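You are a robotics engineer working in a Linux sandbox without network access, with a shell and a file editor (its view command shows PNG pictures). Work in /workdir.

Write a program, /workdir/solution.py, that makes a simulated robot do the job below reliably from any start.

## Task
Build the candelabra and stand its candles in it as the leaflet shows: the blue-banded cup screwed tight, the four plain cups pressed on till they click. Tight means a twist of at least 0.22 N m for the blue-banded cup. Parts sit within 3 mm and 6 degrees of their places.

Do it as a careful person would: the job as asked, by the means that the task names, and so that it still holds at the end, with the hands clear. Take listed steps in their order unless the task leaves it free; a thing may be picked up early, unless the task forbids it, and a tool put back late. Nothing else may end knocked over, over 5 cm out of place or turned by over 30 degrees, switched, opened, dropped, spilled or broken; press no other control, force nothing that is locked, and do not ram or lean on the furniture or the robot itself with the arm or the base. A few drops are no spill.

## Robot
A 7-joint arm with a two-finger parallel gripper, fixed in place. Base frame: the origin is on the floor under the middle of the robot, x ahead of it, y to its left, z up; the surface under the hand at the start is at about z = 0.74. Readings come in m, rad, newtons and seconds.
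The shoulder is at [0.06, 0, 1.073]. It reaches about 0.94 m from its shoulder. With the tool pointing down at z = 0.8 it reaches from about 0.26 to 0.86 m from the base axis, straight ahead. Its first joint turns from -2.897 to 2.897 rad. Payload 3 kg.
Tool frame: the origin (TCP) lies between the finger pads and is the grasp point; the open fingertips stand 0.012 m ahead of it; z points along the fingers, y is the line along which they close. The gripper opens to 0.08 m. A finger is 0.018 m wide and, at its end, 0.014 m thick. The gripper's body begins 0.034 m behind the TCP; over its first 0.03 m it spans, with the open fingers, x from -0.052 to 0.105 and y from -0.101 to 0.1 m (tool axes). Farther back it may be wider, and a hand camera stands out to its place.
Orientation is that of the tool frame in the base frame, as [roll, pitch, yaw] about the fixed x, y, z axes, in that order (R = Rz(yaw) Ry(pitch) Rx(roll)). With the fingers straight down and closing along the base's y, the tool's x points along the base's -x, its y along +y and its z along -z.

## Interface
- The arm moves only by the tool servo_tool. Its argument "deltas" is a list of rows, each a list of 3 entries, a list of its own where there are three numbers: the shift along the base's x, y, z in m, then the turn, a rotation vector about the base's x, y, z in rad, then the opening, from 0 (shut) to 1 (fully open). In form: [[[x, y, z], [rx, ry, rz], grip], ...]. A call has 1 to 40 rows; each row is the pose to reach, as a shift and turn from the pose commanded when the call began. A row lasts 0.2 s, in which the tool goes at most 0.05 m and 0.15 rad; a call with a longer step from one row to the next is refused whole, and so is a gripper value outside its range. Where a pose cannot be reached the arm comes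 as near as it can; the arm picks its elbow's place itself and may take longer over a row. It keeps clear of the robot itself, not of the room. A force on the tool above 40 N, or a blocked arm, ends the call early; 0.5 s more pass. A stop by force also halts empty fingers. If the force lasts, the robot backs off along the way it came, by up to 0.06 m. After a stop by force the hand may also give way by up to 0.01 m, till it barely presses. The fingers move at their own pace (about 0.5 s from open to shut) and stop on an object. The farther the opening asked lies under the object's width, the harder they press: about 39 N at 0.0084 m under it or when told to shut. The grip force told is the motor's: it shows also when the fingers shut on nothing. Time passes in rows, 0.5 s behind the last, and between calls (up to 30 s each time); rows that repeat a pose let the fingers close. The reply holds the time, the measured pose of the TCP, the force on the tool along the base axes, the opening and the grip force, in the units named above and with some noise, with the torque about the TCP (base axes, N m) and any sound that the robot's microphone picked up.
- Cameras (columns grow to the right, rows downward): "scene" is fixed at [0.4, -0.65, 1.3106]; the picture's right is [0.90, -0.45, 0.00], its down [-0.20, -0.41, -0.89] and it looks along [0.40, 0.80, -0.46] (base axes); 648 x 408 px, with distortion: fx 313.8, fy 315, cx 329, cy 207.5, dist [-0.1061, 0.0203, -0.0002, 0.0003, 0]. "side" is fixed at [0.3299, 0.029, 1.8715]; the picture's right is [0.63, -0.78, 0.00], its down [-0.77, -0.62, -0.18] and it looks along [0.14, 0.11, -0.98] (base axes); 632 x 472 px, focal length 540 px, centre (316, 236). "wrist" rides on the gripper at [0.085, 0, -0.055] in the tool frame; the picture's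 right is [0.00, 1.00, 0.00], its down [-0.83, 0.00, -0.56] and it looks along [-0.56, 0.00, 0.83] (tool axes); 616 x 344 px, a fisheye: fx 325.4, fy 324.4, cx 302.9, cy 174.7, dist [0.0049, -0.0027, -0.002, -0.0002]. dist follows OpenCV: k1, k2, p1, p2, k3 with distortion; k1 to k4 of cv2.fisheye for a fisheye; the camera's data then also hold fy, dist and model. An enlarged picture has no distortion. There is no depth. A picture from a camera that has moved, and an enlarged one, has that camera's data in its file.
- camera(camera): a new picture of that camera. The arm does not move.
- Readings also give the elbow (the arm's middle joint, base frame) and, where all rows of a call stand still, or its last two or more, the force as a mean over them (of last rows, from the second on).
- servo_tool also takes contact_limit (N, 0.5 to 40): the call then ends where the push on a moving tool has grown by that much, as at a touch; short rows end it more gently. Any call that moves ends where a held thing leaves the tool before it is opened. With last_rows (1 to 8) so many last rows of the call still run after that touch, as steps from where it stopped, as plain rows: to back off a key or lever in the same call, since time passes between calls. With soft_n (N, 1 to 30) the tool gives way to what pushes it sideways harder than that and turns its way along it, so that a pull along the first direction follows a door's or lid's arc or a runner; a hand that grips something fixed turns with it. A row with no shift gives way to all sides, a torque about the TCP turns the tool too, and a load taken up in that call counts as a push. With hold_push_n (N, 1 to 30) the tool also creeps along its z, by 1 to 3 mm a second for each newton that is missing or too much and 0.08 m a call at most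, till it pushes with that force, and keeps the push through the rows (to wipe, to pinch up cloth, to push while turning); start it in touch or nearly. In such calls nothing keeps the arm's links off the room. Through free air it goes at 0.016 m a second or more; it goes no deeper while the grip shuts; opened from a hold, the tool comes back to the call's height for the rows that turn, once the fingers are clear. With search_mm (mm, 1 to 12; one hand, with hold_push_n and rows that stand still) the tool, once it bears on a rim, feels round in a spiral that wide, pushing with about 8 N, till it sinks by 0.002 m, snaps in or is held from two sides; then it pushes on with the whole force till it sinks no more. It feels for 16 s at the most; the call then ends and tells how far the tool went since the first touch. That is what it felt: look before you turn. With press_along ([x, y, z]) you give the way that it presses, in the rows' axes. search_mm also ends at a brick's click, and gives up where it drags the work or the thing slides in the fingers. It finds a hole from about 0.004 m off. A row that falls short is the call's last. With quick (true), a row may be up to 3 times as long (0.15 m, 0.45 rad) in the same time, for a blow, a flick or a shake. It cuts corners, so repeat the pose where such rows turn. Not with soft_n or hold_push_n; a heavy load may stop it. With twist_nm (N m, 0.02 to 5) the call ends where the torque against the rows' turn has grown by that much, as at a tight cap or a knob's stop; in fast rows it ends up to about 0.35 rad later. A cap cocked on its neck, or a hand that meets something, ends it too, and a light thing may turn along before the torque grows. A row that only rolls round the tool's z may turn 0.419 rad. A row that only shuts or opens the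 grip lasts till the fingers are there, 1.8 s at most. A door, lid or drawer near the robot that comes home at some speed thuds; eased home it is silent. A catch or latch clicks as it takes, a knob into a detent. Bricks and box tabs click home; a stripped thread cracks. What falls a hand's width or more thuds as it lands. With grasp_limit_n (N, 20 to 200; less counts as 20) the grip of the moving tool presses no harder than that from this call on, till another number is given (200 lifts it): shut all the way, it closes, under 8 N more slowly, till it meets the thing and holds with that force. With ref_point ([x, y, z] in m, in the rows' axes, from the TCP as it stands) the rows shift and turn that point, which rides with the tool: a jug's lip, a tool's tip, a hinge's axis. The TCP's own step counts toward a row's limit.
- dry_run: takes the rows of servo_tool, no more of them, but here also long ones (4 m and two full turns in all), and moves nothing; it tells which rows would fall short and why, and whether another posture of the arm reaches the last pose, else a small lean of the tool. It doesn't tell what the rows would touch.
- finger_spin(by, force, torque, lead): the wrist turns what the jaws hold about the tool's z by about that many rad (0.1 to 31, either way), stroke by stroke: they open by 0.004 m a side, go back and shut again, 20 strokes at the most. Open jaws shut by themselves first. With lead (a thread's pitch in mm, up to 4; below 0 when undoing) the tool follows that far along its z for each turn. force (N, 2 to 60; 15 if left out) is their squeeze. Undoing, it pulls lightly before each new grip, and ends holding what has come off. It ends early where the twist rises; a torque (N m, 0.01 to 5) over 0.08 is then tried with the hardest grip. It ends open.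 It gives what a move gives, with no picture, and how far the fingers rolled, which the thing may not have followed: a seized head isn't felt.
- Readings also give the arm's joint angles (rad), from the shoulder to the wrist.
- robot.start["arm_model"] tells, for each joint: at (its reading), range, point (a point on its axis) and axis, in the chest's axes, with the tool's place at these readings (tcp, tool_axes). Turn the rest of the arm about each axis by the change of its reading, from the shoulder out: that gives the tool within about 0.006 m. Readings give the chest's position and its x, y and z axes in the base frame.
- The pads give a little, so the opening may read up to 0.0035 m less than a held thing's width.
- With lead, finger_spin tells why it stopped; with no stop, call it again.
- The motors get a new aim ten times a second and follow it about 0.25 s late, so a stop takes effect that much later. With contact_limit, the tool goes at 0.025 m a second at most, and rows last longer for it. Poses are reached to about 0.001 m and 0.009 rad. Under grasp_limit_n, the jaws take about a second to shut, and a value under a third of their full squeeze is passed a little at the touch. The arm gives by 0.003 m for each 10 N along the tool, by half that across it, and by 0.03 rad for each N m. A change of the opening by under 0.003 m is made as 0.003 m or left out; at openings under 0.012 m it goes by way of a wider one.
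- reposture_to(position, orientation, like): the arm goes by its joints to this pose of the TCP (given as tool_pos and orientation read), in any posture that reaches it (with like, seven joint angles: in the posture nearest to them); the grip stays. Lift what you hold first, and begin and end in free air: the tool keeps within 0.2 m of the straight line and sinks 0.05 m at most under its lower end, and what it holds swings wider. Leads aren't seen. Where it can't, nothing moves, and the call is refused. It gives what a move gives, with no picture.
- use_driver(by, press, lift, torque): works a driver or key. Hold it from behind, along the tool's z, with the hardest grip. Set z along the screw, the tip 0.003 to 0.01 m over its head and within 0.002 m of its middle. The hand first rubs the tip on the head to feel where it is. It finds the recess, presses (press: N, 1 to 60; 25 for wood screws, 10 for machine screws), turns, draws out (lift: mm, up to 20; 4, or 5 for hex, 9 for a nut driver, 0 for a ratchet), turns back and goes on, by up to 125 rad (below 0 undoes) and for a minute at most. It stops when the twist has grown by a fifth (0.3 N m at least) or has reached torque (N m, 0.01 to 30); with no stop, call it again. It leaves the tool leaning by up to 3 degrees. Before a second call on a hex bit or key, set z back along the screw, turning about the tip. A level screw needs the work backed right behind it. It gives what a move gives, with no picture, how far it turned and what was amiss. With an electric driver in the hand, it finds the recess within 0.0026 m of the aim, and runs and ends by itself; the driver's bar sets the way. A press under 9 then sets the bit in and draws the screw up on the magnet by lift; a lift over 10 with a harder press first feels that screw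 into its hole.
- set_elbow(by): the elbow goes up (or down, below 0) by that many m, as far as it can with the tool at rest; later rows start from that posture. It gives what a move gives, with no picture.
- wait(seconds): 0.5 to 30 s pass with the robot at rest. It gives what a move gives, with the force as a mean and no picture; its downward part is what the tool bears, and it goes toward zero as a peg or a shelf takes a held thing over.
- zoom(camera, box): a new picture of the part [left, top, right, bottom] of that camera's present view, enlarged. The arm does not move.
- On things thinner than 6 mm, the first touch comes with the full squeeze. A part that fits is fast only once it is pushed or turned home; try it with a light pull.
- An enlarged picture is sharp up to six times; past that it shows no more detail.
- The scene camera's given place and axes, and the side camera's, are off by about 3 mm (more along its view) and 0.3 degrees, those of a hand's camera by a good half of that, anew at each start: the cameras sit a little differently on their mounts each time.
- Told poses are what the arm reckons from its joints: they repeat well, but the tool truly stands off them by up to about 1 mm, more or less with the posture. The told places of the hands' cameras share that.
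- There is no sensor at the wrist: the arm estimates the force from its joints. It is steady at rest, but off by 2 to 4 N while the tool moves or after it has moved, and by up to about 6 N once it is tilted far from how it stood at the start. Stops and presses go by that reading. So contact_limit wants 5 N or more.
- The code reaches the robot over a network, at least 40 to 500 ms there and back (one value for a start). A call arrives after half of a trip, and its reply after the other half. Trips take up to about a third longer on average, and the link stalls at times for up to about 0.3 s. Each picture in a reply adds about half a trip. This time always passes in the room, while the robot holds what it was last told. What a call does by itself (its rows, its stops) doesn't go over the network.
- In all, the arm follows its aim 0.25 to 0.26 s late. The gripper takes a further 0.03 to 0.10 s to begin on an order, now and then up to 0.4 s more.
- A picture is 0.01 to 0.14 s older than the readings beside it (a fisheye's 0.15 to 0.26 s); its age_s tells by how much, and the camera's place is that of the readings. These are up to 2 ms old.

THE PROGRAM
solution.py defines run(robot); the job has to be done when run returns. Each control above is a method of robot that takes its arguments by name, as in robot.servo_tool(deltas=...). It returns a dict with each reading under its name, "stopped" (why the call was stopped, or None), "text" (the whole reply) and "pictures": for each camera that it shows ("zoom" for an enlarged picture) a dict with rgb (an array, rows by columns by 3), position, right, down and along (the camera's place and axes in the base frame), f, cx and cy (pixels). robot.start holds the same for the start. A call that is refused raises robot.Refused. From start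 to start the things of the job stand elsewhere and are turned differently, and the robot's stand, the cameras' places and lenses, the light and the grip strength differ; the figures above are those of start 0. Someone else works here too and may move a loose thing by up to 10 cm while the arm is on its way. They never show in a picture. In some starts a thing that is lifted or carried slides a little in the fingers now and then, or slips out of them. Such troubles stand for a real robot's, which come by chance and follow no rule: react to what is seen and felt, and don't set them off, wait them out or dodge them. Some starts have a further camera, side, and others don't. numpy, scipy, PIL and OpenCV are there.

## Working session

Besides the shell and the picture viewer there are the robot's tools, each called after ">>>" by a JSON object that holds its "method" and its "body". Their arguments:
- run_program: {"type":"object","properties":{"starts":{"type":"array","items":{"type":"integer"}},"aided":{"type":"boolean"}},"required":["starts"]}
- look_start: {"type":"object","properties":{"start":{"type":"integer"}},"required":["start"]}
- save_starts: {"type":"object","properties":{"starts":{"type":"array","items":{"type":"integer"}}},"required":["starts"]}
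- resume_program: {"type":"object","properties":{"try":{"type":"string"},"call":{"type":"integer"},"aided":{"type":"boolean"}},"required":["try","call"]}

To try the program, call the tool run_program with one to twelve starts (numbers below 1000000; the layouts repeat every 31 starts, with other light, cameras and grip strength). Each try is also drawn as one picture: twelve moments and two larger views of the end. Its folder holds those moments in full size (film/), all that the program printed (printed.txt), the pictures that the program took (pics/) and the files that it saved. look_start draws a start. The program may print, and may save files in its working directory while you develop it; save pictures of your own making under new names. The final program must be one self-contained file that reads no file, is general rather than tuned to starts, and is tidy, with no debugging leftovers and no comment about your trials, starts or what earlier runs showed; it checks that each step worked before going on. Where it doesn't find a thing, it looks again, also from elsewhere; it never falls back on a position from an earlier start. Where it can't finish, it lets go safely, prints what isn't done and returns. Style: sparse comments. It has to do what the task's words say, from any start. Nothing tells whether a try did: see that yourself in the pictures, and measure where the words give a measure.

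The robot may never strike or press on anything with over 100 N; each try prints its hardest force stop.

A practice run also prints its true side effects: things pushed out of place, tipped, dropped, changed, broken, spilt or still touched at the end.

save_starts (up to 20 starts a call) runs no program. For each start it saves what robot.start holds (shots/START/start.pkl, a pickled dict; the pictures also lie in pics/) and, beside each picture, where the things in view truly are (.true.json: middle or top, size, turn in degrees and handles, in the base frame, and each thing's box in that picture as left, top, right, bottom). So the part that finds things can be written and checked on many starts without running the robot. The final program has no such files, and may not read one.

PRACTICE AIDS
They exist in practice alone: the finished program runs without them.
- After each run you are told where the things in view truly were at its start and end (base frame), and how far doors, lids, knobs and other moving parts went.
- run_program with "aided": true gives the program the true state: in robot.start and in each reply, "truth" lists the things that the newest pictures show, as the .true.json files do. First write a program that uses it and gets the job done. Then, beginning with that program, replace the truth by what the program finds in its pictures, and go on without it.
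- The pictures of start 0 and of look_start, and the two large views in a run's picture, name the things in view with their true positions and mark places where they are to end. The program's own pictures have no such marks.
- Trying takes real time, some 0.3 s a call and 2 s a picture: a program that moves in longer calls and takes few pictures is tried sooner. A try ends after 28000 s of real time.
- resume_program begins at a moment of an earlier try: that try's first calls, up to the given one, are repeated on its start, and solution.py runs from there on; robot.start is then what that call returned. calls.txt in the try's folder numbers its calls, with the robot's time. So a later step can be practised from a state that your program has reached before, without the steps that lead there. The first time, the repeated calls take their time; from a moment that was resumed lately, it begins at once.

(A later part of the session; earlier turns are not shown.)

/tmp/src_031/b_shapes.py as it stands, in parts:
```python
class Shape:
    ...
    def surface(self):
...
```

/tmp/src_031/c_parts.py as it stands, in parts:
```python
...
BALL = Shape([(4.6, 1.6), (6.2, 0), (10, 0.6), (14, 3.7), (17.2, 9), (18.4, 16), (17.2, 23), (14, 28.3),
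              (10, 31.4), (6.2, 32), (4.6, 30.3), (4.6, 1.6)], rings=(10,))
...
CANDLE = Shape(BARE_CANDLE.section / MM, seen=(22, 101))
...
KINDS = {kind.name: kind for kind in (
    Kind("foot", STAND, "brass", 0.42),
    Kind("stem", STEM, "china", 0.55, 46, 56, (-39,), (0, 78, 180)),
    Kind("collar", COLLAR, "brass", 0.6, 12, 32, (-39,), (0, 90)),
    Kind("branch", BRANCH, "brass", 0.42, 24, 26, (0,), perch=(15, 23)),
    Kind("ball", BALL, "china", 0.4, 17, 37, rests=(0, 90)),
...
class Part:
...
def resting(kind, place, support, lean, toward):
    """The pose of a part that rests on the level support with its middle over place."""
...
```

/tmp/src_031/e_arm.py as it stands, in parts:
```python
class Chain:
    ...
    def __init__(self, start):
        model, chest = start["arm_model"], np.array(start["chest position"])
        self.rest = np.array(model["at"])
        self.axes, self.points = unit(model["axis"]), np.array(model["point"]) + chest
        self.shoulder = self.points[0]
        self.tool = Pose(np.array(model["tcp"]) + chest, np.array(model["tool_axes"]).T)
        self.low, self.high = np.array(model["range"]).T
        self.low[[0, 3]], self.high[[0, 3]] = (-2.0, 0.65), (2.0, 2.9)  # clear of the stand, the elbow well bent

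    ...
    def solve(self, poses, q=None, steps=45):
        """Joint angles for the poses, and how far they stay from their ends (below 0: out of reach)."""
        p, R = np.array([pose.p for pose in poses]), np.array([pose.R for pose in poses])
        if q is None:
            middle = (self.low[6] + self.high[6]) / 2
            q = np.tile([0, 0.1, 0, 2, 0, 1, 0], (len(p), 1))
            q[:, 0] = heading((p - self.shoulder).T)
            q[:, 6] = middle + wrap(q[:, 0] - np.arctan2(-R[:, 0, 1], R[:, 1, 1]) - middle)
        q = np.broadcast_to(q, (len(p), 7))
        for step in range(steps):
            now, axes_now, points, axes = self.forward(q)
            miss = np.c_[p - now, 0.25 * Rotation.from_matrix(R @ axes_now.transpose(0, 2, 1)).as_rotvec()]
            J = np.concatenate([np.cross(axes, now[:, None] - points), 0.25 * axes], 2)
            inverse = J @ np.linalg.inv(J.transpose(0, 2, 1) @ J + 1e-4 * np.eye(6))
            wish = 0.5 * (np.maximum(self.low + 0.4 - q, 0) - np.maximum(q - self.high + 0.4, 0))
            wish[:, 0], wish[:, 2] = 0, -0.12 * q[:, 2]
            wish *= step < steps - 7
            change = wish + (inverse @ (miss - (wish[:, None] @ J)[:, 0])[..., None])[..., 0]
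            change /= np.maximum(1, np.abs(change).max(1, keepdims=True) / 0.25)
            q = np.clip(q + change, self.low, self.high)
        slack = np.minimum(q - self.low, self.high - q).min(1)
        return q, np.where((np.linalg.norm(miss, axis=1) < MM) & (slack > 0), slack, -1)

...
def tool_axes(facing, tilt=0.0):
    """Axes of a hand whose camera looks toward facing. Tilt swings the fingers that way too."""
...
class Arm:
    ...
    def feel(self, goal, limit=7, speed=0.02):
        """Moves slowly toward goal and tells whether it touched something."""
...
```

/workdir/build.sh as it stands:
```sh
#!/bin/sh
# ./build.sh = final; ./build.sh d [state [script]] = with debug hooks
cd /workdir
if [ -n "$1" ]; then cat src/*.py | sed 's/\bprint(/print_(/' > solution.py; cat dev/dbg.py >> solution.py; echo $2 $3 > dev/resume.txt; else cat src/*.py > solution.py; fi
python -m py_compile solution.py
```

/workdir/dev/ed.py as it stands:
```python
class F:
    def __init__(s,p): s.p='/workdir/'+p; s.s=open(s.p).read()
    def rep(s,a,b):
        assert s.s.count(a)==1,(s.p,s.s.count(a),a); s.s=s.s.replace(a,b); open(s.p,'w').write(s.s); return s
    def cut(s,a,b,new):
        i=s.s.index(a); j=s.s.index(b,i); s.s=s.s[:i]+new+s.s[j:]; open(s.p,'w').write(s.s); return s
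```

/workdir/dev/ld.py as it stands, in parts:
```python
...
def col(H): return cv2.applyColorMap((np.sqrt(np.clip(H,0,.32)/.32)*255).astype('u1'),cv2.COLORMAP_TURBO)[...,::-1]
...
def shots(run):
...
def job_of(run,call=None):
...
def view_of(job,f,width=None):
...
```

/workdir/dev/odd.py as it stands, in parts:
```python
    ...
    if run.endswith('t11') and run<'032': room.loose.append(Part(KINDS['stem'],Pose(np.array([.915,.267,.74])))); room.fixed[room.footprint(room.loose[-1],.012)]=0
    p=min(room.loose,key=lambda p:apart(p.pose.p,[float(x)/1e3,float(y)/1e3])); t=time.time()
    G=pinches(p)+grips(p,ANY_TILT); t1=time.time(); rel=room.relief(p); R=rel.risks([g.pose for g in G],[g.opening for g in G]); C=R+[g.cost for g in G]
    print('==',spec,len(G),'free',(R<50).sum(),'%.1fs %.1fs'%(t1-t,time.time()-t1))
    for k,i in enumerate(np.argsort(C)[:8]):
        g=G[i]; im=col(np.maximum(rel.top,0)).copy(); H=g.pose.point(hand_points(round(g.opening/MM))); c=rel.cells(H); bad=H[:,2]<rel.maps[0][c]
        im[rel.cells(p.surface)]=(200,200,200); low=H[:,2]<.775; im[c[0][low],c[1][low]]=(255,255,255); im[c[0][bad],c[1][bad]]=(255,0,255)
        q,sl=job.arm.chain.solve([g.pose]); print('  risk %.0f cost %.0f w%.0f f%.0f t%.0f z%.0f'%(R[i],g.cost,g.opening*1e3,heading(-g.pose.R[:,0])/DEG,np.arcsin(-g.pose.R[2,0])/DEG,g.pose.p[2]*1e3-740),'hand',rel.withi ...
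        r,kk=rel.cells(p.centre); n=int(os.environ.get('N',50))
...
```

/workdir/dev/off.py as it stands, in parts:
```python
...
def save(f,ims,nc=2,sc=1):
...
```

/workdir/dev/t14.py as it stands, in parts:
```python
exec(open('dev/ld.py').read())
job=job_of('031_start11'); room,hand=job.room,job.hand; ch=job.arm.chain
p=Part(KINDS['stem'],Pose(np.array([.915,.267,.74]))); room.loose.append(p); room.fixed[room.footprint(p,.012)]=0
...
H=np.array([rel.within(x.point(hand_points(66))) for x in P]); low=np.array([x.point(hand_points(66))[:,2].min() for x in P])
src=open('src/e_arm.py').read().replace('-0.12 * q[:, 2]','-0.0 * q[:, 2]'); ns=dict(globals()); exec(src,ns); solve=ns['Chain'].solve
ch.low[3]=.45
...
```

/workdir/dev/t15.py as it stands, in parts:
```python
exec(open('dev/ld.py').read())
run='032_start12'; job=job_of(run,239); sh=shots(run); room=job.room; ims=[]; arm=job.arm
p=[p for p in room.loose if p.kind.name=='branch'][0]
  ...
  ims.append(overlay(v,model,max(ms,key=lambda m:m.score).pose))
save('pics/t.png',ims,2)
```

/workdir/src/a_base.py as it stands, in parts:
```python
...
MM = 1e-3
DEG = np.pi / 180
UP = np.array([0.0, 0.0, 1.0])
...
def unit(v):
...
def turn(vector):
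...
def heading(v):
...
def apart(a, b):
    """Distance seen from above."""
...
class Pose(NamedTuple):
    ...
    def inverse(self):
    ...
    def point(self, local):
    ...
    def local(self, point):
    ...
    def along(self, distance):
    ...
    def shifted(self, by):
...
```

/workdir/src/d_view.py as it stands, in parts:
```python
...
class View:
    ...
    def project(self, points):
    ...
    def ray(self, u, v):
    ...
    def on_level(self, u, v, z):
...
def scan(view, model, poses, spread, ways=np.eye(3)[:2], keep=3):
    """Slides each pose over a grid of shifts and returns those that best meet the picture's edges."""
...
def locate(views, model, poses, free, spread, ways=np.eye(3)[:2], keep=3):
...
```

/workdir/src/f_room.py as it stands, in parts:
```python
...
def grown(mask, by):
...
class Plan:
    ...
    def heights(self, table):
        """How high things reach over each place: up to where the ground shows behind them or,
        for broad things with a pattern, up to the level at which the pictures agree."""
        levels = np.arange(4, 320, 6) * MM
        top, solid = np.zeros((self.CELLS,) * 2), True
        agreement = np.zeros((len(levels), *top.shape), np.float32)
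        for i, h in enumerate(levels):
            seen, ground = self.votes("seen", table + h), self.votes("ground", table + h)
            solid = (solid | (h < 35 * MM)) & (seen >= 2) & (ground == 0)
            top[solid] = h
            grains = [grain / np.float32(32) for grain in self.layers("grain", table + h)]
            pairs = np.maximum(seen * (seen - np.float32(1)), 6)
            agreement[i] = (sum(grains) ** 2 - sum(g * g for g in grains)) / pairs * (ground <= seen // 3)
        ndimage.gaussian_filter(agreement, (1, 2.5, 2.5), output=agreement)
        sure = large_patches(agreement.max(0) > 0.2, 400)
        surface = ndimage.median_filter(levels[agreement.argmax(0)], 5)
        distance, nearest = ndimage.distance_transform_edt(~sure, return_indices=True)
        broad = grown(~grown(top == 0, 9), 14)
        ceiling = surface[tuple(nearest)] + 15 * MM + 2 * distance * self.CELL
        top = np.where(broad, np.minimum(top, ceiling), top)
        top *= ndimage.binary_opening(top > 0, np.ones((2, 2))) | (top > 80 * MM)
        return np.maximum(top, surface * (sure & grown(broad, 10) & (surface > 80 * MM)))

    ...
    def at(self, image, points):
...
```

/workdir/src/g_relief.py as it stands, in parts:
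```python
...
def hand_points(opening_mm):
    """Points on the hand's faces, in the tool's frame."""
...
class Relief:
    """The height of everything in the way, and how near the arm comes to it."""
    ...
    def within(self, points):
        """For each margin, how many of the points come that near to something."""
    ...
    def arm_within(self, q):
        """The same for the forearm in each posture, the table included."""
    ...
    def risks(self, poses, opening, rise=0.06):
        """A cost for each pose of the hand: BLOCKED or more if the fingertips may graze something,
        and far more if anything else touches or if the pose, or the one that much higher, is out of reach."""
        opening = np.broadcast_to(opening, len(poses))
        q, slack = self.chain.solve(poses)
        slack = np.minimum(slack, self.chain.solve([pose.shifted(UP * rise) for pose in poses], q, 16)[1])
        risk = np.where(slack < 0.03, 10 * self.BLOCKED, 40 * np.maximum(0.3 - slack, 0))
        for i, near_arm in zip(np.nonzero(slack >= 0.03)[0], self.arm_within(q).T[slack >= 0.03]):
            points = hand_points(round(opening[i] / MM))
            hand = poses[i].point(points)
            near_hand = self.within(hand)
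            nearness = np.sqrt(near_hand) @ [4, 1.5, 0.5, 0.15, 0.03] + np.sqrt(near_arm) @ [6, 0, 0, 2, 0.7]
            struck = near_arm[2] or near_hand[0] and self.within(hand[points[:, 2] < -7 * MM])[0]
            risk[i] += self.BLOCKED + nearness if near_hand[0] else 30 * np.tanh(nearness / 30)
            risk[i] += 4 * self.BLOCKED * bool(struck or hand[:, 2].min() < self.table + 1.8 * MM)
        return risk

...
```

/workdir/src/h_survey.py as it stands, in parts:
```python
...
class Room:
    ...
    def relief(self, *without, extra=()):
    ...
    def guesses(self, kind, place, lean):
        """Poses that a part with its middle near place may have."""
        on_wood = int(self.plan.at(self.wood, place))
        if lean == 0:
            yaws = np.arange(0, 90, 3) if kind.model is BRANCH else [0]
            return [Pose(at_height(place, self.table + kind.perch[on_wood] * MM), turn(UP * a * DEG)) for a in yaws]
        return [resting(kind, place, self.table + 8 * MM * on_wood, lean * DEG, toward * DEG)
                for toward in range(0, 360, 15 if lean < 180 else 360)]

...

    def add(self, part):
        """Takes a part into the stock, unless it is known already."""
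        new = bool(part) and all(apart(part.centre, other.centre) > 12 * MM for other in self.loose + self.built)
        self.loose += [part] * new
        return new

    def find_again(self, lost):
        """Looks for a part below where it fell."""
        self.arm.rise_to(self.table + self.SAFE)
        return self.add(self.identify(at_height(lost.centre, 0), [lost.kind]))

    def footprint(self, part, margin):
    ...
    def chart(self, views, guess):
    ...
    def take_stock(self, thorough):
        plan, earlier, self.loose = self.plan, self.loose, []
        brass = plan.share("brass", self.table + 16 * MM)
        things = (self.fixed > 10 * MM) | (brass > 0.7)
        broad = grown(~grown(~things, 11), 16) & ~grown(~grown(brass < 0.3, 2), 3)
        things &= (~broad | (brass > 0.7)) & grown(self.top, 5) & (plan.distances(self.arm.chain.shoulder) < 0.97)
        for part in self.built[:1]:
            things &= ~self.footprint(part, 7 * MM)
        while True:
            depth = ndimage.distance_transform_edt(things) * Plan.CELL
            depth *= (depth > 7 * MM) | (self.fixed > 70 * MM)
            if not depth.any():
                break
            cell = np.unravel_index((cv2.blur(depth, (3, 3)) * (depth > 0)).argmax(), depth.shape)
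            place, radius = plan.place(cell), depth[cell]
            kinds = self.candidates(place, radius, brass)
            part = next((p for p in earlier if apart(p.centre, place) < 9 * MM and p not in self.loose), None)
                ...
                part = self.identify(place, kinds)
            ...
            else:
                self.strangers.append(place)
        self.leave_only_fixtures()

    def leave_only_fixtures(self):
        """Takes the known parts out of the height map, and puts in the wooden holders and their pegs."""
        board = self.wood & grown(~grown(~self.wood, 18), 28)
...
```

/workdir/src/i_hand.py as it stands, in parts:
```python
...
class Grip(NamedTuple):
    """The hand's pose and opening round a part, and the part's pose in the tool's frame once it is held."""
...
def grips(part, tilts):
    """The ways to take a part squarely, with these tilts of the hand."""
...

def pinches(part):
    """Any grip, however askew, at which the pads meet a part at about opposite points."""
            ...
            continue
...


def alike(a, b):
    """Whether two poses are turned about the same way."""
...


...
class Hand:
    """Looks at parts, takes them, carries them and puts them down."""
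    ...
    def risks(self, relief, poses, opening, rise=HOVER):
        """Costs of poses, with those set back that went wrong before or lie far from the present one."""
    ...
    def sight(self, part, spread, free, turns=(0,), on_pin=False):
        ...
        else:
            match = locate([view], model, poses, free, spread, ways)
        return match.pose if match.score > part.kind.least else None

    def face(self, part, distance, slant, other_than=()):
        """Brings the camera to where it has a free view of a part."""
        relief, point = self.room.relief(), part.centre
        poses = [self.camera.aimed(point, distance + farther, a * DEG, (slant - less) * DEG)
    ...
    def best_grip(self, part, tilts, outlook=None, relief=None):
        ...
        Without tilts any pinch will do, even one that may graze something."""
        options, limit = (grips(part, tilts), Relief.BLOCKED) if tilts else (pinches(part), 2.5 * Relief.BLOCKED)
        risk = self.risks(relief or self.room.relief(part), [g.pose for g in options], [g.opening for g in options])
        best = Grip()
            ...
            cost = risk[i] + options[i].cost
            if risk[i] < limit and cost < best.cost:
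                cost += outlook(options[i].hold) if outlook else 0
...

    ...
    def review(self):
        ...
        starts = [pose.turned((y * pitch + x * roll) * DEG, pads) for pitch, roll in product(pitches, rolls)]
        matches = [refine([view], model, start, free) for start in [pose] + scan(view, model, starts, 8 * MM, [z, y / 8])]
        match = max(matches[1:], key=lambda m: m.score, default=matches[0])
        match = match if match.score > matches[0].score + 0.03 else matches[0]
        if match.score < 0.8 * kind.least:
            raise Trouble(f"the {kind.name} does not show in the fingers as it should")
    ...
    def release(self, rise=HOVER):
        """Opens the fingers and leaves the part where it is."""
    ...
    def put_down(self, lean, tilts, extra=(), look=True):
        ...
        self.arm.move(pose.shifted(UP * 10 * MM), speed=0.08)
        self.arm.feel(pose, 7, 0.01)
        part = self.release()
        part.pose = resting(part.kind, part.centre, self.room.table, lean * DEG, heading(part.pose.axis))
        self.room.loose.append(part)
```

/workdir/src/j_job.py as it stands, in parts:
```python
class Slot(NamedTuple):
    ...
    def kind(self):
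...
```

```bash
cd /workdir && cat > /tmp/e.py <<'E'
exec(open('/workdir/dev/ed.py').read())
f=F('src/f_room.py')
f.rep('(solid | (h < 35 * MM))','(solid | (h < 62 * MM))')
f=F('src/h_survey.py')
f.rep('''        on_wood = int(self.plan.at(self.wood, place))
''','''        on_wood = int(self.plan.at(grown(self.wood, 4 * (kind.model is CANDLE and lean == 0)), place))
''')
f.rep('''                self.strangers.append(place)
        self.leave_only_fixtures()''','''                self.strangers.append(place)
        for part in earlier:
            if self.vacant(part.centre):
                self.find_again(part)
        self.leave_only_fixtures()''')
f.cut('    def add(self, part):','    def find_again','''    def vacant(self, place):
        return all(apart(place, part.centre) > 12 * MM for part in self.loose + self.built)

    def add(self, part):
        """Takes a part into the stock, unless it is known already."""
        new = bool(part) and self.vacant(part.centre)
        self.loose += [part] * new
        return new

''')
f.rep('"""Looks for a part below where it fell."""','"""Looks for a part at, or below, the place where it was last."""')
f=F('src/i_hand.py')
f.rep('scan(view, model, starts, 8 * MM, [z, y / 8])','scan(view, model, starts, 14 * MM, [z, y / 10], 5)')
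f.rep('if match.score < 0.8 * kind.least:','if match.score < 0.5:')
f.rep('''            match = locate([view], model, poses, free, spread, ways)
        return''','''            match = locate([view], model, poses, free, spread, ways)
        for rise in (7, -7) if match.score < 0.9 and model is not BALL and not on_pin else ():
            if part.surface[:, 2].min() + rise * MM > self.room.table - 3 * MM:
                other = locate([view], model, [pose.shifted(UP * rise * MM) for pose in poses], free, spread)
                match = other if other.score > match.score + 0.07 else match
        return''')
f.rep('''        self.arm.feel(pose, 7, 0.01)
        part = self.release()
        part.pose = resting(part.kind, part.centre, self.room.table, lean * DEG, heading(part.pose.axis))
''','''        if self.arm.feel(pose, 7, 0.01) and self.arm.pose.p[2] > pose.p[2] + 3 * MM:
            self.arm.feel(pose, 9, 0.01)
        part = self.release()
        toward = heading(part.pose.axis if part.lying else part.pose.R[:, 0])
        part.pose = resting(part.kind, part.centre, self.room.table, lean * DEG, toward)
''')
E
python /tmp/e.py; cat > dev/t16.py <<'E'
exec(open('dev/ld.py').read())
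ims=[]; src=open('src/f_room.py').read().replace('h < 62','h < 35'); ns=dict(globals()); exec(src,ns)
for run,a,b in(('032_start7',780,861),('032_start12',0,90),('031_start11',0,90),('032_start6',0,90)):
    job=job_of(run); sh=shots(run); room=job.room
    vs=[view_of(job,f,.08) for n,f in sh.items() if a<n<b and 'wrist' in f]
    room.chart(vs,.74); old=ns['Plan'].heights(room.plan,room.table)
    im=col(room.fixed).copy(); im[room.fixed>old+.005]=255; ims.append(im[200:500,200:500][::-1]); print(((room.fixed>old+.005)&room.top).sum())
    if '11' in run:
        for k,v in enumerate(vs):
            if apart(v.eye,[.75,.2])<.22: cv2.imwrite('/tmp/v%d.png'%k,v.rgb[...,::-1]); print(k,v.eye)
save('pics/t.png',ims,4)
E
python dev/t16.py
```

```text
919
612
821
16 [0.77 0.23 1.29]
17 [0.81 0.   1.29]
533
```

View /workdir/pics/t.png

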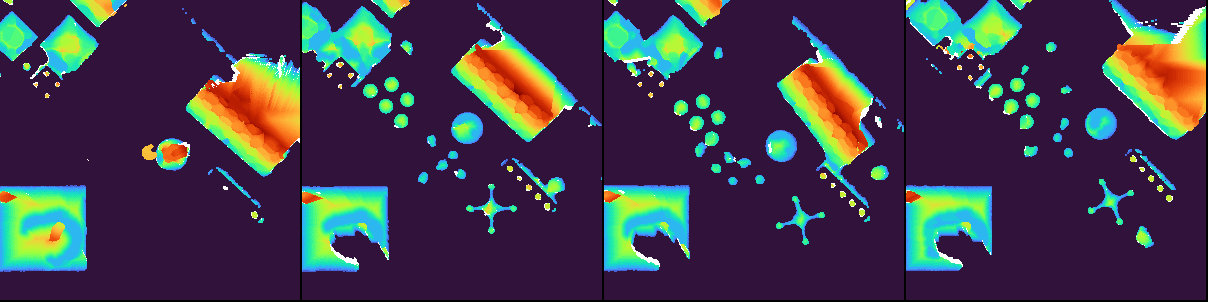

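```bash
cd /workdir && cat > dev/t17.py <<'E'
exec(open('dev/ld.py').read())
run='031_start11'; job=job_of(run); sh=shots(run); room=job.room
vs=[view_of(job,f,.08) for n,f in sh.items() if n<90 and 'wrist' in f]
A=vs[16]; B=vs[17]
bot=B.on_level(np.array([270.]),np.array([183.]),.74)[0]; print('bottom',bot)
ims=[]
for k in(17,16,15,5):
    v=vs[k]; im=v.rgb.astype('u1').copy()
    for z in np.arange(.9,1.1,.02):
        P=B.on_level(np.array([167.]),np.array([65.]),z)[0]; u,w=v.project(P); cv2.circle(im,(int(u),int(w)),2,(255,0,0),-1); cv2.putText(im,'%d'%round((z-.74)*1e3),(int(u)+3,int(w)),0,.3,(255,0,0))
    u,w=v.project(bot); cv2.circle(im,(int(u),int(w)),3,(0,255,0),-1); ims.append(im)
for z in np.arange(.96,1.06,.02): print(z,B.on_level(np.array([167.]),np.array([65.]),z)[0].round(3).tolist())
save('pics/t.png',ims,2)
E
python dev/t17.py
```

```text
bottom [0.81 0.06 0.74]
0.96 [0.971, 0.118, 0.96]
0.98 [0.961, 0.111, 0.98]
1.0 [0.951, 0.104, 1.0]
1.02 [0.942, 0.097, 1.02]
1.04 [0.932, 0.09, 1.04]
1.06 [0.923, 0.083, 1.06]
```

View /workdir/pics/t.png

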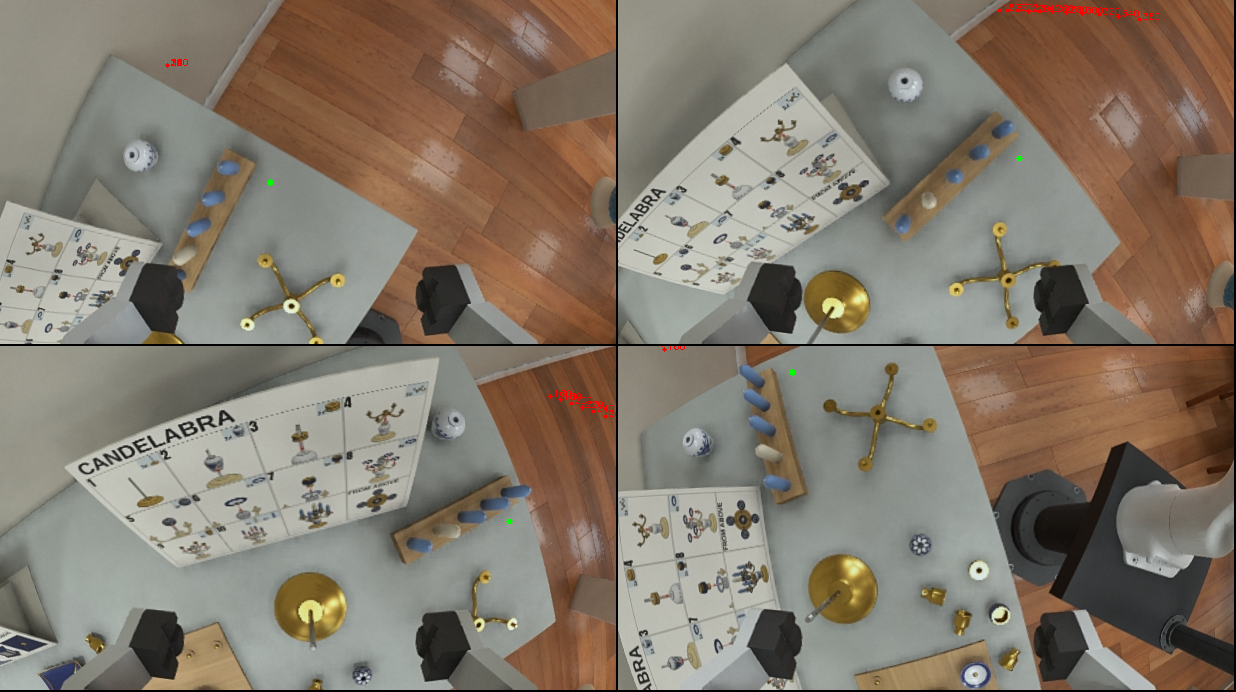

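```bash
cd /workdir && cat > dev/t17.py <<'E'
exec(open('dev/ld.py').read())
run='031_start11'; job=job_of(run); sh=shots(run); room=job.room; ch=job.arm.chain
vs=[view_of(job,f,.08) for n,f in sh.items() if n<90 and 'wrist' in f]
def tri(*o):
    A=0;b=0
    for k,u,w in o:
        d=vs[k].ray(np.array([u*1.]),np.array([w*1.]))[0]; M=np.eye(3)-np.outer(d,d); A=A+M; b=b+M@vs[k].eye
    return np.linalg.solve(A,b)
T=tri((16,167,65),(17,6,202),(15,438,12)); B=tri((16,270,183),(17,161,242),(15,408,159)); L=vs[15].on_level(np.array([177.]),np.array([220.]),B[2])[0]
print(T*1e3,B*1e3,L*1e3)
for s in np.arange(0,1.01,.2):
    P=B+s*(T-B); out=unit(B-L); print('%.0f'%((P[2]-.74)*1e3),[int(room.plan.at(room.fixed,P+out*d*MM)*1e3) for d in(-20,-8,0,4,8,12,16,24,32)])
g=np.linspace(0,1,200); card=(B+np.multiply.outer(g,T-B)[:,None]+np.multiply.outer(g,L-B)[None]).reshape(-1,3)
room.fixed[room.fixed>.03]=0
p=Part(KINDS['stem'],Pose(np.array([.915,.267,.74]))); room.loose.append(p); room.fixed[room.footprint(p,.012)]=0
rel=room.relief(p,extra=[card]); P=[];K=[]
for hd in range(0,76,5):
  for t in (35,39,45,50,55,60):
    for spin in range(-180,180,15):
        R=tool_axes((hd+180)*DEG,-t*DEG)@turn([0,0,spin*DEG])
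        P.append(Pose(p.pose.along(.05)-R[:,2]*.003,R)); K.append((hd,t,spin))
R=rel.risks(P,.066); print((R<50).sum())
for i in list(np.argsort(R)[:8])+[i for i in np.argsort(R) if K[i][2] in(0,-180)][:4]:
    q,sl=ch.solve([P[i]]); print(K[i],'%.0f'%R[i],rel.within(P[i].point(hand_points(66))),rel.arm_within(q)[:,0],q[0],sl)
E
python dev/t17.py
```

```text
[ 873.23  371.81 1005.19] [756.15 282.66 751.84] [509.18 618.15 751.84]
12 [19, 19, 37, 28, 22, 10, 4, 0, 0]
63 [61, 73, 58, 4, 4, 0, 0, 0, 0]
113 [139, 127, 112, 106, 112, 0, 0, 0, 0]
164 [168, 168, 160, 28, 0, 0, 0, 0, 0]
215 [232, 226, 82, 76, 0, 0, 0, 0, 0]
265 [256, 256, 256, 0, 0, 0, 0, 0, 0]
0
(30, 45, -45) 234 [  0   0   1  53 378] [ 3 10 19 42 93] [0.27 1.46 0.11 0.69 0.38 0.25 1.74] [0.04]
(35, 50, 45) 234 [  0   0   1  13 372] [  5  12  21  45 100] [ 0.19  1.47  0.32  0.71  0.42  0.19 -3.26] [0.06]
(40, 50, 45) 234 [  0   0   1   7 312] [ 6 11 16 32 72] [ 0.13  1.49  0.44  0.7   0.32  0.25 -3.34] [0.05]
(35, 50, -45) 235 [  0   0  12  69 479] [  4  11  24  46 102] [0.18 1.47 0.32 0.71 0.41 0.19 1.46] [0.06]
(35, 50, 135) 235 [  0   0  10  29 272] [  5  11  23  49 103] [ 0.18  1.47  0.34  0.72  0.38  0.19 -1.67] [0.07]
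(30, 45, 120) 235 [ 0  0  0  0 98] [  6  13  24  48 107] [ 0.23  1.46  0.19  0.71  0.23  0.23 -1.6 ] [0.06]
(35, 50, 120) 235 [  0   1   3  12 148] [  5  11  23  48 103] [ 0.18  1.47  0.34  0.72  0.38  0.19 -1.93] [0.07]
(30, 45, 135) 235 [  0   0   0  17 274] [  6  13  24  47 107] [ 0.23  1.46  0.19  0.71  0.23  0.23 -1.33] [0.06]
(30, 45, -180) 336 [ 13 108 212 318 608] [  6  13  24  49 105] [ 0.23  1.46  0.19  0.71  0.24  0.24 -0.55] [0.06]
(35, 50, -180) 339 [ 36  65 201 324 671] [  4  11  23  46 101] [ 0.19  1.47  0.32  0.71  0.41  0.19 -0.9 ] [0.06]
(40, 55, -180) 341 [ 41  95 132 337 834] [ 4 11 19 38 73] [ 0.16  1.49  0.42  0.68  0.65  0.21 -1.28] [0.03]
(35, 50, 0) 342 [  1  95 162 234 423] [ 18  32  51  91 186] [ 0.01  1.57  0.69  0.71 -0.42  0.19 -3.61] [0.04]
```

```bash
cd /workdir && cat > /tmp/e.py <<'E'
exec(open('/workdir/dev/ed.py').read())
f=F('src/i_hand.py')
f.cut('def pinches(part):','def alike(','''def pinches(part, shoulder):
    """Any grip, however askew, at which the pads meet a part at about opposite points."""
    ways = list(product(range(0, 360, 15), (0, 15, -15, 30, -30, -45), [0]))
    if apart(part.centre, shoulder) > 0.8:
        inward = heading(shoulder - part.centre) / DEG
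        ways += product(inward + np.arange(-24, 25, 8), (-34, -38, -42, -48), (-150, -135, -45, -30, 30, 45, 135, 150))
    surface, found = part.surface[::5], []
    passing = np.vstack([surface - UP * lower * MM for lower in range(0, 50, 8)])
    for (facing, tilt, spin), share, higher in product(ways, (0.4, 0.55, 0.7, 0.85), (0, 3, 6)):
        R = tool_axes(facing * DEG, tilt * DEG) @ turn(UP * spin * DEG)
        pose = Pose(part.pose.along(share * part.kind.model.height) - R[:, 2] * (Hand.PAD + higher * MM), R)
        x, y, z = (points := pose.local(surface)).T
        between = points[(np.abs(x) < 9 * MM) & (z < 9.5 * MM)]
        low, high = between[:, 1].min(initial=0), between[:, 1].max(initial=0)
        if not low < 0 < high or high - low < 0.7 * part.kind.span * MM or z.min() < -31 * MM:
            continue
        left, right = (between[np.abs(between[:, 1] - end) < 0.6 * MM].mean(0) for end in (low, high))
        skew, pose = np.arccos(unit(right - left)[1]), pose.shifted(R[:, 1] * (low + high) / 2)
        x, y, z = pose.local(passing).T
        opening = 2 * np.abs(y[(np.abs(x) < 10 * MM) & (z < 12 * MM)]).max() + 8 * MM
        if skew < 28 * DEG and opening < Arm.OPEN + 3 * MM:
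            lever = np.hypot(*pose.local(part.centre)[::2])
            cost = higher + 20 * skew + 400 * lever + abs(tilt) / 8 + 5 * bool(spin)
            found.append(Grip(pose, min(opening, Arm.OPEN), pose.inverse() @ part.pose, cost))
    return found


''')
f.rep('''        options, limit = (grips(part, tilts), Relief.BLOCKED) if tilts else (pinches(part), 2.5 * Relief.BLOCKED)
''','''        options = grips(part, tilts) if tilts else pinches(part, self.arm.chain.shoulder)
''').rep('if risk[i] < limit and cost','if risk[i] < Relief.BLOCKED * (1 if tilts else 2.5) and cost')
f=F('src/g_relief.py')
f.rep('struck = near_arm[2] or','struck = near_arm[0] or').rep('if near_hand[0] else 30 *','if near_hand[0] or near_arm[2] else 30 *')
f.rep('BLOCKED or more if the fingertips may graze something,\n        and far more if anything else touches or if the pose, or the one that much higher, is out of reach.','BLOCKED or more if the fingertips may graze something or the forearm comes\n        very near, and far more if anything else touches or if the pose, or the one that much higher, is out of reach.')
f=F('src/e_arm.py').rep('(-2.0, 0.65), (2.0, 2.9)','(-2.0, 0.54), (2.0, 2.9)')
F('dev/odd.py').rep('pinches(p)','pinches(p,job.arm.chain.shoulder)').rep("    p=min(room.loose","    job.arm.chain.low[3]=.54\n    p=min(room.loose").rep("f%.0f t%.0f z%.0f'%(","f%.0f t%.0f r%.0f z%.0f'%(").rep("/DEG,g.pose.p[2]","/DEG,np.arcsin(g.pose.R[2,1])/DEG,g.pose.p[2]").rep('np.argsort(C)[:8]','np.argsort(C)[:5]')
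E
python /tmp/e.py; N=110 python dev/odd.py 031_start11,0,915,267 031_start12,541,84,682 031_start7,0,597,399 | cut -c1-170
```

```text
== 031_start11,0,915,267 3688 free 83 1.4s 2.5s
  risk 11 cost 20 w65 f147 t-23 r-23 z60 hand [  0   0   0  20 197] arm [0 0 0 0 0] [ 0.3   1.47  0.    0.58  0.    0.5  -2.36] [0.04]
  risk 12 cost 20 w67 f162 t-26 r-26 z59 hand [  0   0   0   4 218] arm [ 0  0  0  0 14] [ 0.24  1.46  0.12  0.62  0.24  0.45 -2.9 ] [0.08]
  risk 12 cost 20 w65 f93 t26 r-26 z59 hand [  0   0   0   0 151] arm [0 0 0 0 4] [ 0.23  1.47  0.16  0.58  0.31  0.53 -1.53] [0.04]
  risk 8 cost 25 w63 f93 t26 r-26 z61 hand [  0   0   0   0 157] arm [0 0 0 0 0] [ 0.23  1.42  0.14  0.66  0.35  0.5  -1.56] [0.12]
  risk 12 cost 20 w65 f-87 t-26 r26 z59 hand [  0   0   0   0 305] arm [0 0 0 0 4] [0.23 1.47 0.16 0.58 0.31 0.53 1.61] [0.04]
== 031_start12,541,84,682 1729 free 0 0.3s 1.9s
  risk 93 cost 13 w53 f135 t15 r0 z22 hand [  26   68  158  412 1327] arm [0 0 0 0 0] [ 1.47  0.86  0.05  1.67  0.36  0.47 -1.17] [0.53]
  risk 98 cost 9 w53 f135 t15 r0 z19 hand [  32   84  180  483 1440] arm [0 0 0 0 0] [ 1.47  0.87  0.05  1.66  0.36  0.47 -1.16] [0.53]
  risk 95 cost 13 w53 f135 t15 r0 z22 hand [  25   84  189  458 1431] arm [0 0 0 0 0] [ 1.47  0.86  0.05  1.66  0.36  0.48 -1.16] [0.53]
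  risk 96 cost 13 w53 f-45 t-15 r0 z22 hand [  26   66  177  470 1506] arm [0 0 0 0 0] [ 1.71  0.88 -0.22  1.64  0.71  0.56  1.78] [0.29]
  risk 101 cost 9 w53 f-45 t-15 r0 z19 hand [  32   83  205  550 1622] arm [0 0 0 0 0] [ 1.71  0.89 -0.22  1.63  0.71  0.56  1.78] [0.29]
== 031_start7,0,597,399 1736 free 25 0.3s 1.8s
  risk 4 cost 8 w52 f45 t-15 r0 z17 hand [  0   0  20  70 307] arm [0 0 0 0 0] [ 0.67  0.98 -0.    1.33 -0.03  1.08 -0.1 ] [0.75]
  risk 8 cost 4 w53 f30 t-15 r0 z17 hand [  0   6  20 143 693] arm [0 0 0 0 0] [0.65 0.99 0.   1.33 0.04 1.09 0.11] [0.74]
  risk 3 cost 13 w49 f60 t-15 r0 z17 hand [  0   0   8  56 413] arm [0 0 0 0 0] [ 0.69  0.97 -0.    1.36 -0.1   1.06 -0.3 ] [0.76]
  risk 9 cost 8 w53 f30 t-15 r0 z20 hand [  0   7  25 135 680] arm [0 0 0 0 0] [0.65 0.98 0.   1.32 0.04 1.09 0.11] [0.74]
  risk 7 cost 12 w52 f45 t-15 r0 z20 hand [  0   5  26  70 270] arm [0 0 0 0 0] [ 0.67  0.98 -0.    1.33 -0.03  1.09 -0.1 ] [0.75]
```

```bash
cd /workdir && cat > /tmp/e.py <<'E'
exec(open('/workdir/dev/ed.py').read())
f=F('src/e_arm.py').rep('(-2.0, 0.54), (2.0, 2.9)  # clear of the stand, the elbow well bent','(-2.0, 0.56), (2.0, 2.9)  # clear of the stand, the elbow bent')
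f.rep('slack = np.minimum(q - self.low, self.high - q).min(1)','slack = np.minimum((q - self.low) * [1, 1, 1, 0.6, 1, 1, 1], self.high - q).min(1)')
F('dev/odd.py').rep("low[3]=.54","low[3]=.56")
E
python /tmp/e.py; (python dev/fk.py 031_start11,0,3 031_start7,0,0 > /tmp/a.txt 2>&1 &  python dev/fk.py 031_start12,541,1 031_start9,0,4 > /tmp/b.txt 2>&1; wait); cat /tmp/a.txt /tmp/b.txt; ./build.sh d
```

```text
== start 11
plain c lean 87 (316,325,17) f105 t-12 c7 -> (430,648,17) f120 t-12 [4s]
stem    lean  0 (912,259,58) f161 t-25 c34 -> {repost} (718,0,58) f168 t-25 [20s]
stem    lean  0 (718,8,48) f150 t-39 c0 -> (525,376,101) f152 t-38 [22s]
collar  lean  0 (334,235,17) f30 t-39 c7 -> (529,376,113) f23 t-39 [26s]
branch  lean  0 (604,78,42) f58 t0 c0 -> (527,375,158) f38 t0 [29s]
sim 136 calls 72
== start 7
plain c lean 87 (594,418,16) f45 t-14 c12 -> (485,609,21) f93 t-7 [9s]
plain c lean 87 (412,431,23) f62 t0 c11 -> (736,32,23) f39 t0 [13s]
sim 41 calls 25
== start 12
plain c lean 82 (91,700,21) f135 t14 c106 -> (539,153,22) f-178 t1 [10s]
{repost} plain c lean 87 (537,157,16) f-60 t29 c1 -> (541,149,24) f-60 t-57 [14s]
plain c lean  0 (540,152,25) f-59 t0 c1 -> (477,531,160) f-53 t0 [17s]
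sim 81 calls 44
Traceback (most recent call last):
  File "/workdir/dev/fk.py", line 25, in <module>
    t0=time.time(); run,call,count=(spec.split(',')+['0','19'])[:3]; S=int(run.split('start')[1]); old=job_of(run,int(call))
                                                                                                       ~~~~~~^^^^^^^^^^^^^^^
  File "<string>", line 38, in job_of
IndexError: list index out of range
```

>>> {"method": "run_program", "body": {"starts": [9,11,13,14], "aided": true}}

```text
start 9: the program ran to its end; ended at 2041 s after 991 calls; force stops 0; side effects: none; picture: runs/033_start9/film.png
truly, at the start (base frame, m): candelabra foot middle [0.358, 0.235, 0.834], turned 144.0 degrees; china stem middle [0.663, -0.024, 0.775], turned -33.0 degrees; brass collar middle [0.459, 0.408, 0.747], turned -167.0 degrees; four-armed branch middle [0.541, 0.088, 0.765], turned 0.0 degrees; china ball middle [0.232, 0.278, 0.756], turned -85.0 degrees; drip pan middle [0.044, 0.503, 0.765], turned -36.0 degrees; blue taper candle middle [0.68, 0.209, 0.796], turned -37.0 degrees; drip pan middle [0.114, 0.452, 0.765], turned -36.0 degrees; blue taper candle middle [0.722, 0.177, 0.796], turned -37.0 degrees; drip pan middle [0.184, 0.401, 0.765], turned -36.0 degrees; blue taper candle middle [0.764, 0.145, 0.796], turned -37.0 degrees; drip pan middle [0.125, 0.541, 0.765], turned -36.0 degrees; blue taper candle middle [0.595, 0.274, 0.796], turned -37.0 degrees; drip pan middle [0.196, 0.489, 0.765], turned -36.0 degrees; cream taper candle middle [0.637, 0.241, 0.796], turned -37.0 degrees; plain brass cup middle [0.335, 0.446, 0.754], turned 116.0 degrees
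truly, at the end (base frame, m): candelabra foot middle [0.357, 0.235, 0.834], turned 144.0 degrees; china stem middle [0.357, 0.235, 0.803], turned -46.0 degrees; brass collar middle [0.358, 0.235, 0.845], turned -174.0 degrees; four-armed branch middle [0.357, 0.235, 0.861], turned -7.0 degrees; china ball middle [0.357, 0.236, 0.898], turned 68.0 degrees; drip pan middle [0.346, 0.148, 0.877], turned -25.0 degrees; blue taper candle middle [0.369, 0.323, 0.943], turned -36.0 degrees; drip pan middle [0.445, 0.224, 0.877], turned -51.0 degrees; blue taper candle middle [0.271, 0.246, 0.943], turned -18.0 degrees; drip pan middle [0.27, 0.246, 0.877], turned -47.0 degrees; blue taper candle middle [0.445, 0.224, 0.943], turned -37.0 degrees; drip pan middle [0.358, 0.235, 0.919], turned 1.0 degrees; blue taper candle middle [0.347, 0.148, 0.943], turned -10.0 degrees; drip pan middle [0.368, 0.322, 0.877], turned -50.0 degrees; cream taper candle middle [0.358, 0.236, 0.985], turned -44.0 degrees; plain brass cup middle [0.346, 0.148, 0.895], turned 106.0 degrees
[462] plain cup on arm 2: the fingers met something beside the plain cup
[740] plain cup on arm 4: the part slipped out of the fingers
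[991] The candelabra is built and its candles stand.

start 11: the program ran to its end; ended at 2148 s after 1056 calls; force stops 0; side effects: none; picture: runs/033_start11/film.png
truly, at the start (base frame, m): candelabra foot middle [0.528, 0.374, 0.834], turned 61.0 degrees; china stem middle [0.915, 0.267, 0.775], turned -99.0 degrees; brass collar middle [0.334, 0.234, 0.747], turned 180.0 degrees; four-armed branch middle [0.605, 0.077, 0.765], turned 104.0 degrees; china ball middle [0.443, 0.239, 0.756], turned -165.0 degrees; drip pan middle [0.127, 0.528, 0.765], turned -46.0 degrees; blue taper candle middle [0.773, 0.183, 0.796], turned -43.0 degrees; drip pan middle [0.188, 0.466, 0.765], turned -46.0 degrees; blue taper candle middle [0.812, 0.146, 0.796], turned -43.0 degrees; drip pan middle [0.249, 0.404, 0.765], turned -46.0 degrees; blue taper candle middle [0.85, 0.11, 0.796], turned -43.0 degrees; drip pan middle [0.213, 0.552, 0.765], turned -46.0 degrees; blue taper candle middle [0.696, 0.256, 0.796], turned -43.0 degrees; drip pan middle [0.274, 0.489, 0.765], turned -46.0 degrees; cream taper candle middle [0.735, 0.219, 0.796], turned -43.0 degrees; plain brass cup middle [0.201, 0.351, 0.754], turned 177.0 degrees
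truly, at the end (base frame, m): candelabra foot middle [0.528, 0.374, 0.834], turned 61.0 degrees; china stem middle [0.527, 0.374, 0.803], turned -90.0 degrees; brass collar middle [0.528, 0.374, 0.845], turned 92.0 degrees; four-armed branch middle [0.528, 0.374, 0.861], turned 84.0 degrees; china ball middle [0.528, 0.374, 0.898], turned 173.0 degrees; drip pan middle [0.538, 0.462, 0.877], turned -77.0 degrees; blue taper candle middle [0.537, 0.462, 0.943], turned -45.0 degrees; drip pan middle [0.528, 0.375, 0.919], turned -51.0 degrees; blue taper candle middle [0.616, 0.366, 0.943], turned -40.0 degrees; drip pan middle [0.519, 0.286, 0.877], turned -104.0 degrees; blue taper candle middle [0.519, 0.287, 0.943], turned -42.0 degrees; drip pan middle [0.441, 0.383, 0.877], turned -30.0 degrees; blue taper candle middle [0.44, 0.383, 0.943], turned -43.0 degrees; drip pan middle [0.616, 0.365, 0.877], turned -12.0 degrees; cream taper candle middle [0.527, 0.374, 0.985], turned -65.0 degrees; plain brass cup middle [0.537, 0.462, 0.895], turned -152.0 degrees
[265] collar in the middle: the place for the collar is not where it was
[723] plain cup on arm 4: the part slipped out of the fingers
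[741] plain cup on arm 4: the part slipped out of the fingers
[1056] The candelabra is built and its candles stand.

start 13: the program ran to its end; ended at 1895 s after 771 calls; force stops 0; side effects: none; picture: runs/033_start13/film.png
truly, at the start (base frame, m): candelabra foot middle [0.542, 0.439, 0.834], turned 85.0 degrees; china stem middle [0.743, 0.051, 0.775], turned -50.0 degrees; brass collar middle [0.359, 0.323, 0.747], turned 121.0 degrees; four-armed branch middle [0.612, 0.159, 0.765], turned 0.0 degrees; china ball middle [0.416, 0.238, 0.756], turned -144.0 degrees; drip pan middle [0.118, 0.54, 0.765], turned -27.0 degrees; blue taper candle middle [0.77, 0.281, 0.796], turned -34.0 degrees; drip pan middle [0.196, 0.5, 0.765], turned -27.0 degrees; blue taper candle middle [0.814, 0.251, 0.796], turned -34.0 degrees; drip pan middle [0.273, 0.46, 0.765], turned -27.0 degrees; blue taper candle middle [0.858, 0.221, 0.796], turned -34.0 degrees; drip pan middle [0.192, 0.589, 0.765], turned -27.0 degrees; blue taper candle middle [0.682, 0.34, 0.796], turned -34.0 degrees; drip pan middle [0.271, 0.549, 0.765], turned -27.0 degrees; cream taper candle middle [0.726, 0.311, 0.796], turned -34.0 degrees; plain brass cup middle [0.44, 0.639, 0.754], turned 144.0 degrees
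truly, at the end (base frame, m): candelabra foot middle [0.542, 0.439, 0.834], turned 85.0 degrees; china stem middle [0.543, 0.439, 0.803], turned -19.0 degrees; brass collar middle [0.543, 0.438, 0.845], turned 117.0 degrees; four-armed branch middle [0.542, 0.439, 0.861], turned -3.0 degrees; china ball middle [0.543, 0.439, 0.898], turned -140.0 degrees; drip pan middle [0.454, 0.444, 0.877], turned -83.0 degrees; blue taper candle middle [0.63, 0.435, 0.943], turned -27.0 degrees; drip pan middle [0.63, 0.434, 0.877], turned 25.0 degrees; blue taper candle middle [0.455, 0.443, 0.943], turned -31.0 degrees; drip pan middle [0.542, 0.439, 0.919], turned -31.0 degrees; blue taper candle middle [0.538, 0.351, 0.943], turned -28.0 degrees; drip pan middle [0.538, 0.352, 0.877], turned -21.0 degrees; blue taper candle middle [0.547, 0.527, 0.943], turned -32.0 degrees; drip pan middle [0.546, 0.527, 0.877], turned -40.0 degrees; cream taper candle middle [0.543, 0.439, 0.985], turned -37.0 degrees; plain brass cup middle [0.63, 0.435, 0.895], turned 68.0 degrees
[533] plain cup on arm 4: the plain cup cannot be gripped
[771] The candelabra is built and its candles stand.

start 14: the program ran to its end; ended at 1599 s after 687 calls; force stops 0; side effects: none; picture: runs/033_start14/film.png
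truly, at the start (base frame, m): candelabra foot middle [0.462, 0.296, 0.834], turned 20.0 degrees; china stem middle [0.717, -0.102, 0.775], turned -36.0 degrees; brass collar middle [0.343, 0.234, 0.747], turned 98.0 degrees; four-armed branch middle [0.647, 0.053, 0.765], turned 0.0 degrees; china ball middle [0.555, 0.381, 0.756], turned -13.0 degrees; drip pan middle [0.175, 0.475, 0.765], turned -45.0 degrees; blue taper candle middle [0.739, 0.244, 0.796], turned -41.0 degrees; drip pan middle [0.237, 0.414, 0.765], turned -45.0 degrees; blue taper candle middle [0.779, 0.209, 0.796], turned -41.0 degrees; drip pan middle [0.298, 0.352, 0.765], turned -45.0 degrees; blue taper candle middle [0.819, 0.174, 0.796], turned -41.0 degrees; drip pan middle [0.261, 0.5, 0.765], turned -45.0 degrees; blue taper candle middle [0.659, 0.313, 0.796], turned -41.0 degrees; drip pan middle [0.323, 0.438, 0.765], turned -45.0 degrees; cream taper candle middle [0.699, 0.279, 0.796], turned -41.0 degrees; plain brass cup middle [0.136, 0.413, 0.754], turned -179.0 degrees
truly, at the end (base frame, m): candelabra foot middle [0.463, 0.297, 0.834], turned 19.0 degrees; china stem middle [0.462, 0.297, 0.803], turned -30.0 degrees; brass collar middle [0.463, 0.297, 0.845], turned 134.0 degrees; four-armed branch middle [0.463, 0.297, 0.861], turned -10.0 degrees; china ball middle [0.463, 0.296, 0.898], turned -4.0 degrees; drip pan middle [0.55, 0.283, 0.877], turned -90.0 degrees; blue taper candle middle [0.376, 0.312, 0.943], turned -41.0 degrees; drip pan middle [0.463, 0.297, 0.919], turned -39.0 degrees; blue taper candle middle [0.55, 0.283, 0.943], turned -41.0 degrees; drip pan middle [0.449, 0.211, 0.877], turned -2.0 degrees; blue taper candle middle [0.478, 0.384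, 0.943], turned -43.0 degrees; drip pan middle [0.376, 0.312, 0.877], turned -76.0 degrees; blue taper candle middle [0.449, 0.21, 0.943], turned -43.0 degrees; drip pan middle [0.477, 0.384, 0.877], turned -77.0 degrees; cream taper candle middle [0.463, 0.296, 0.985], turned -35.0 degrees; plain brass cup middle [0.55, 0.283, 0.895], turned -151.0 degrees
[687] The candelabra is built and its candles stand.
```

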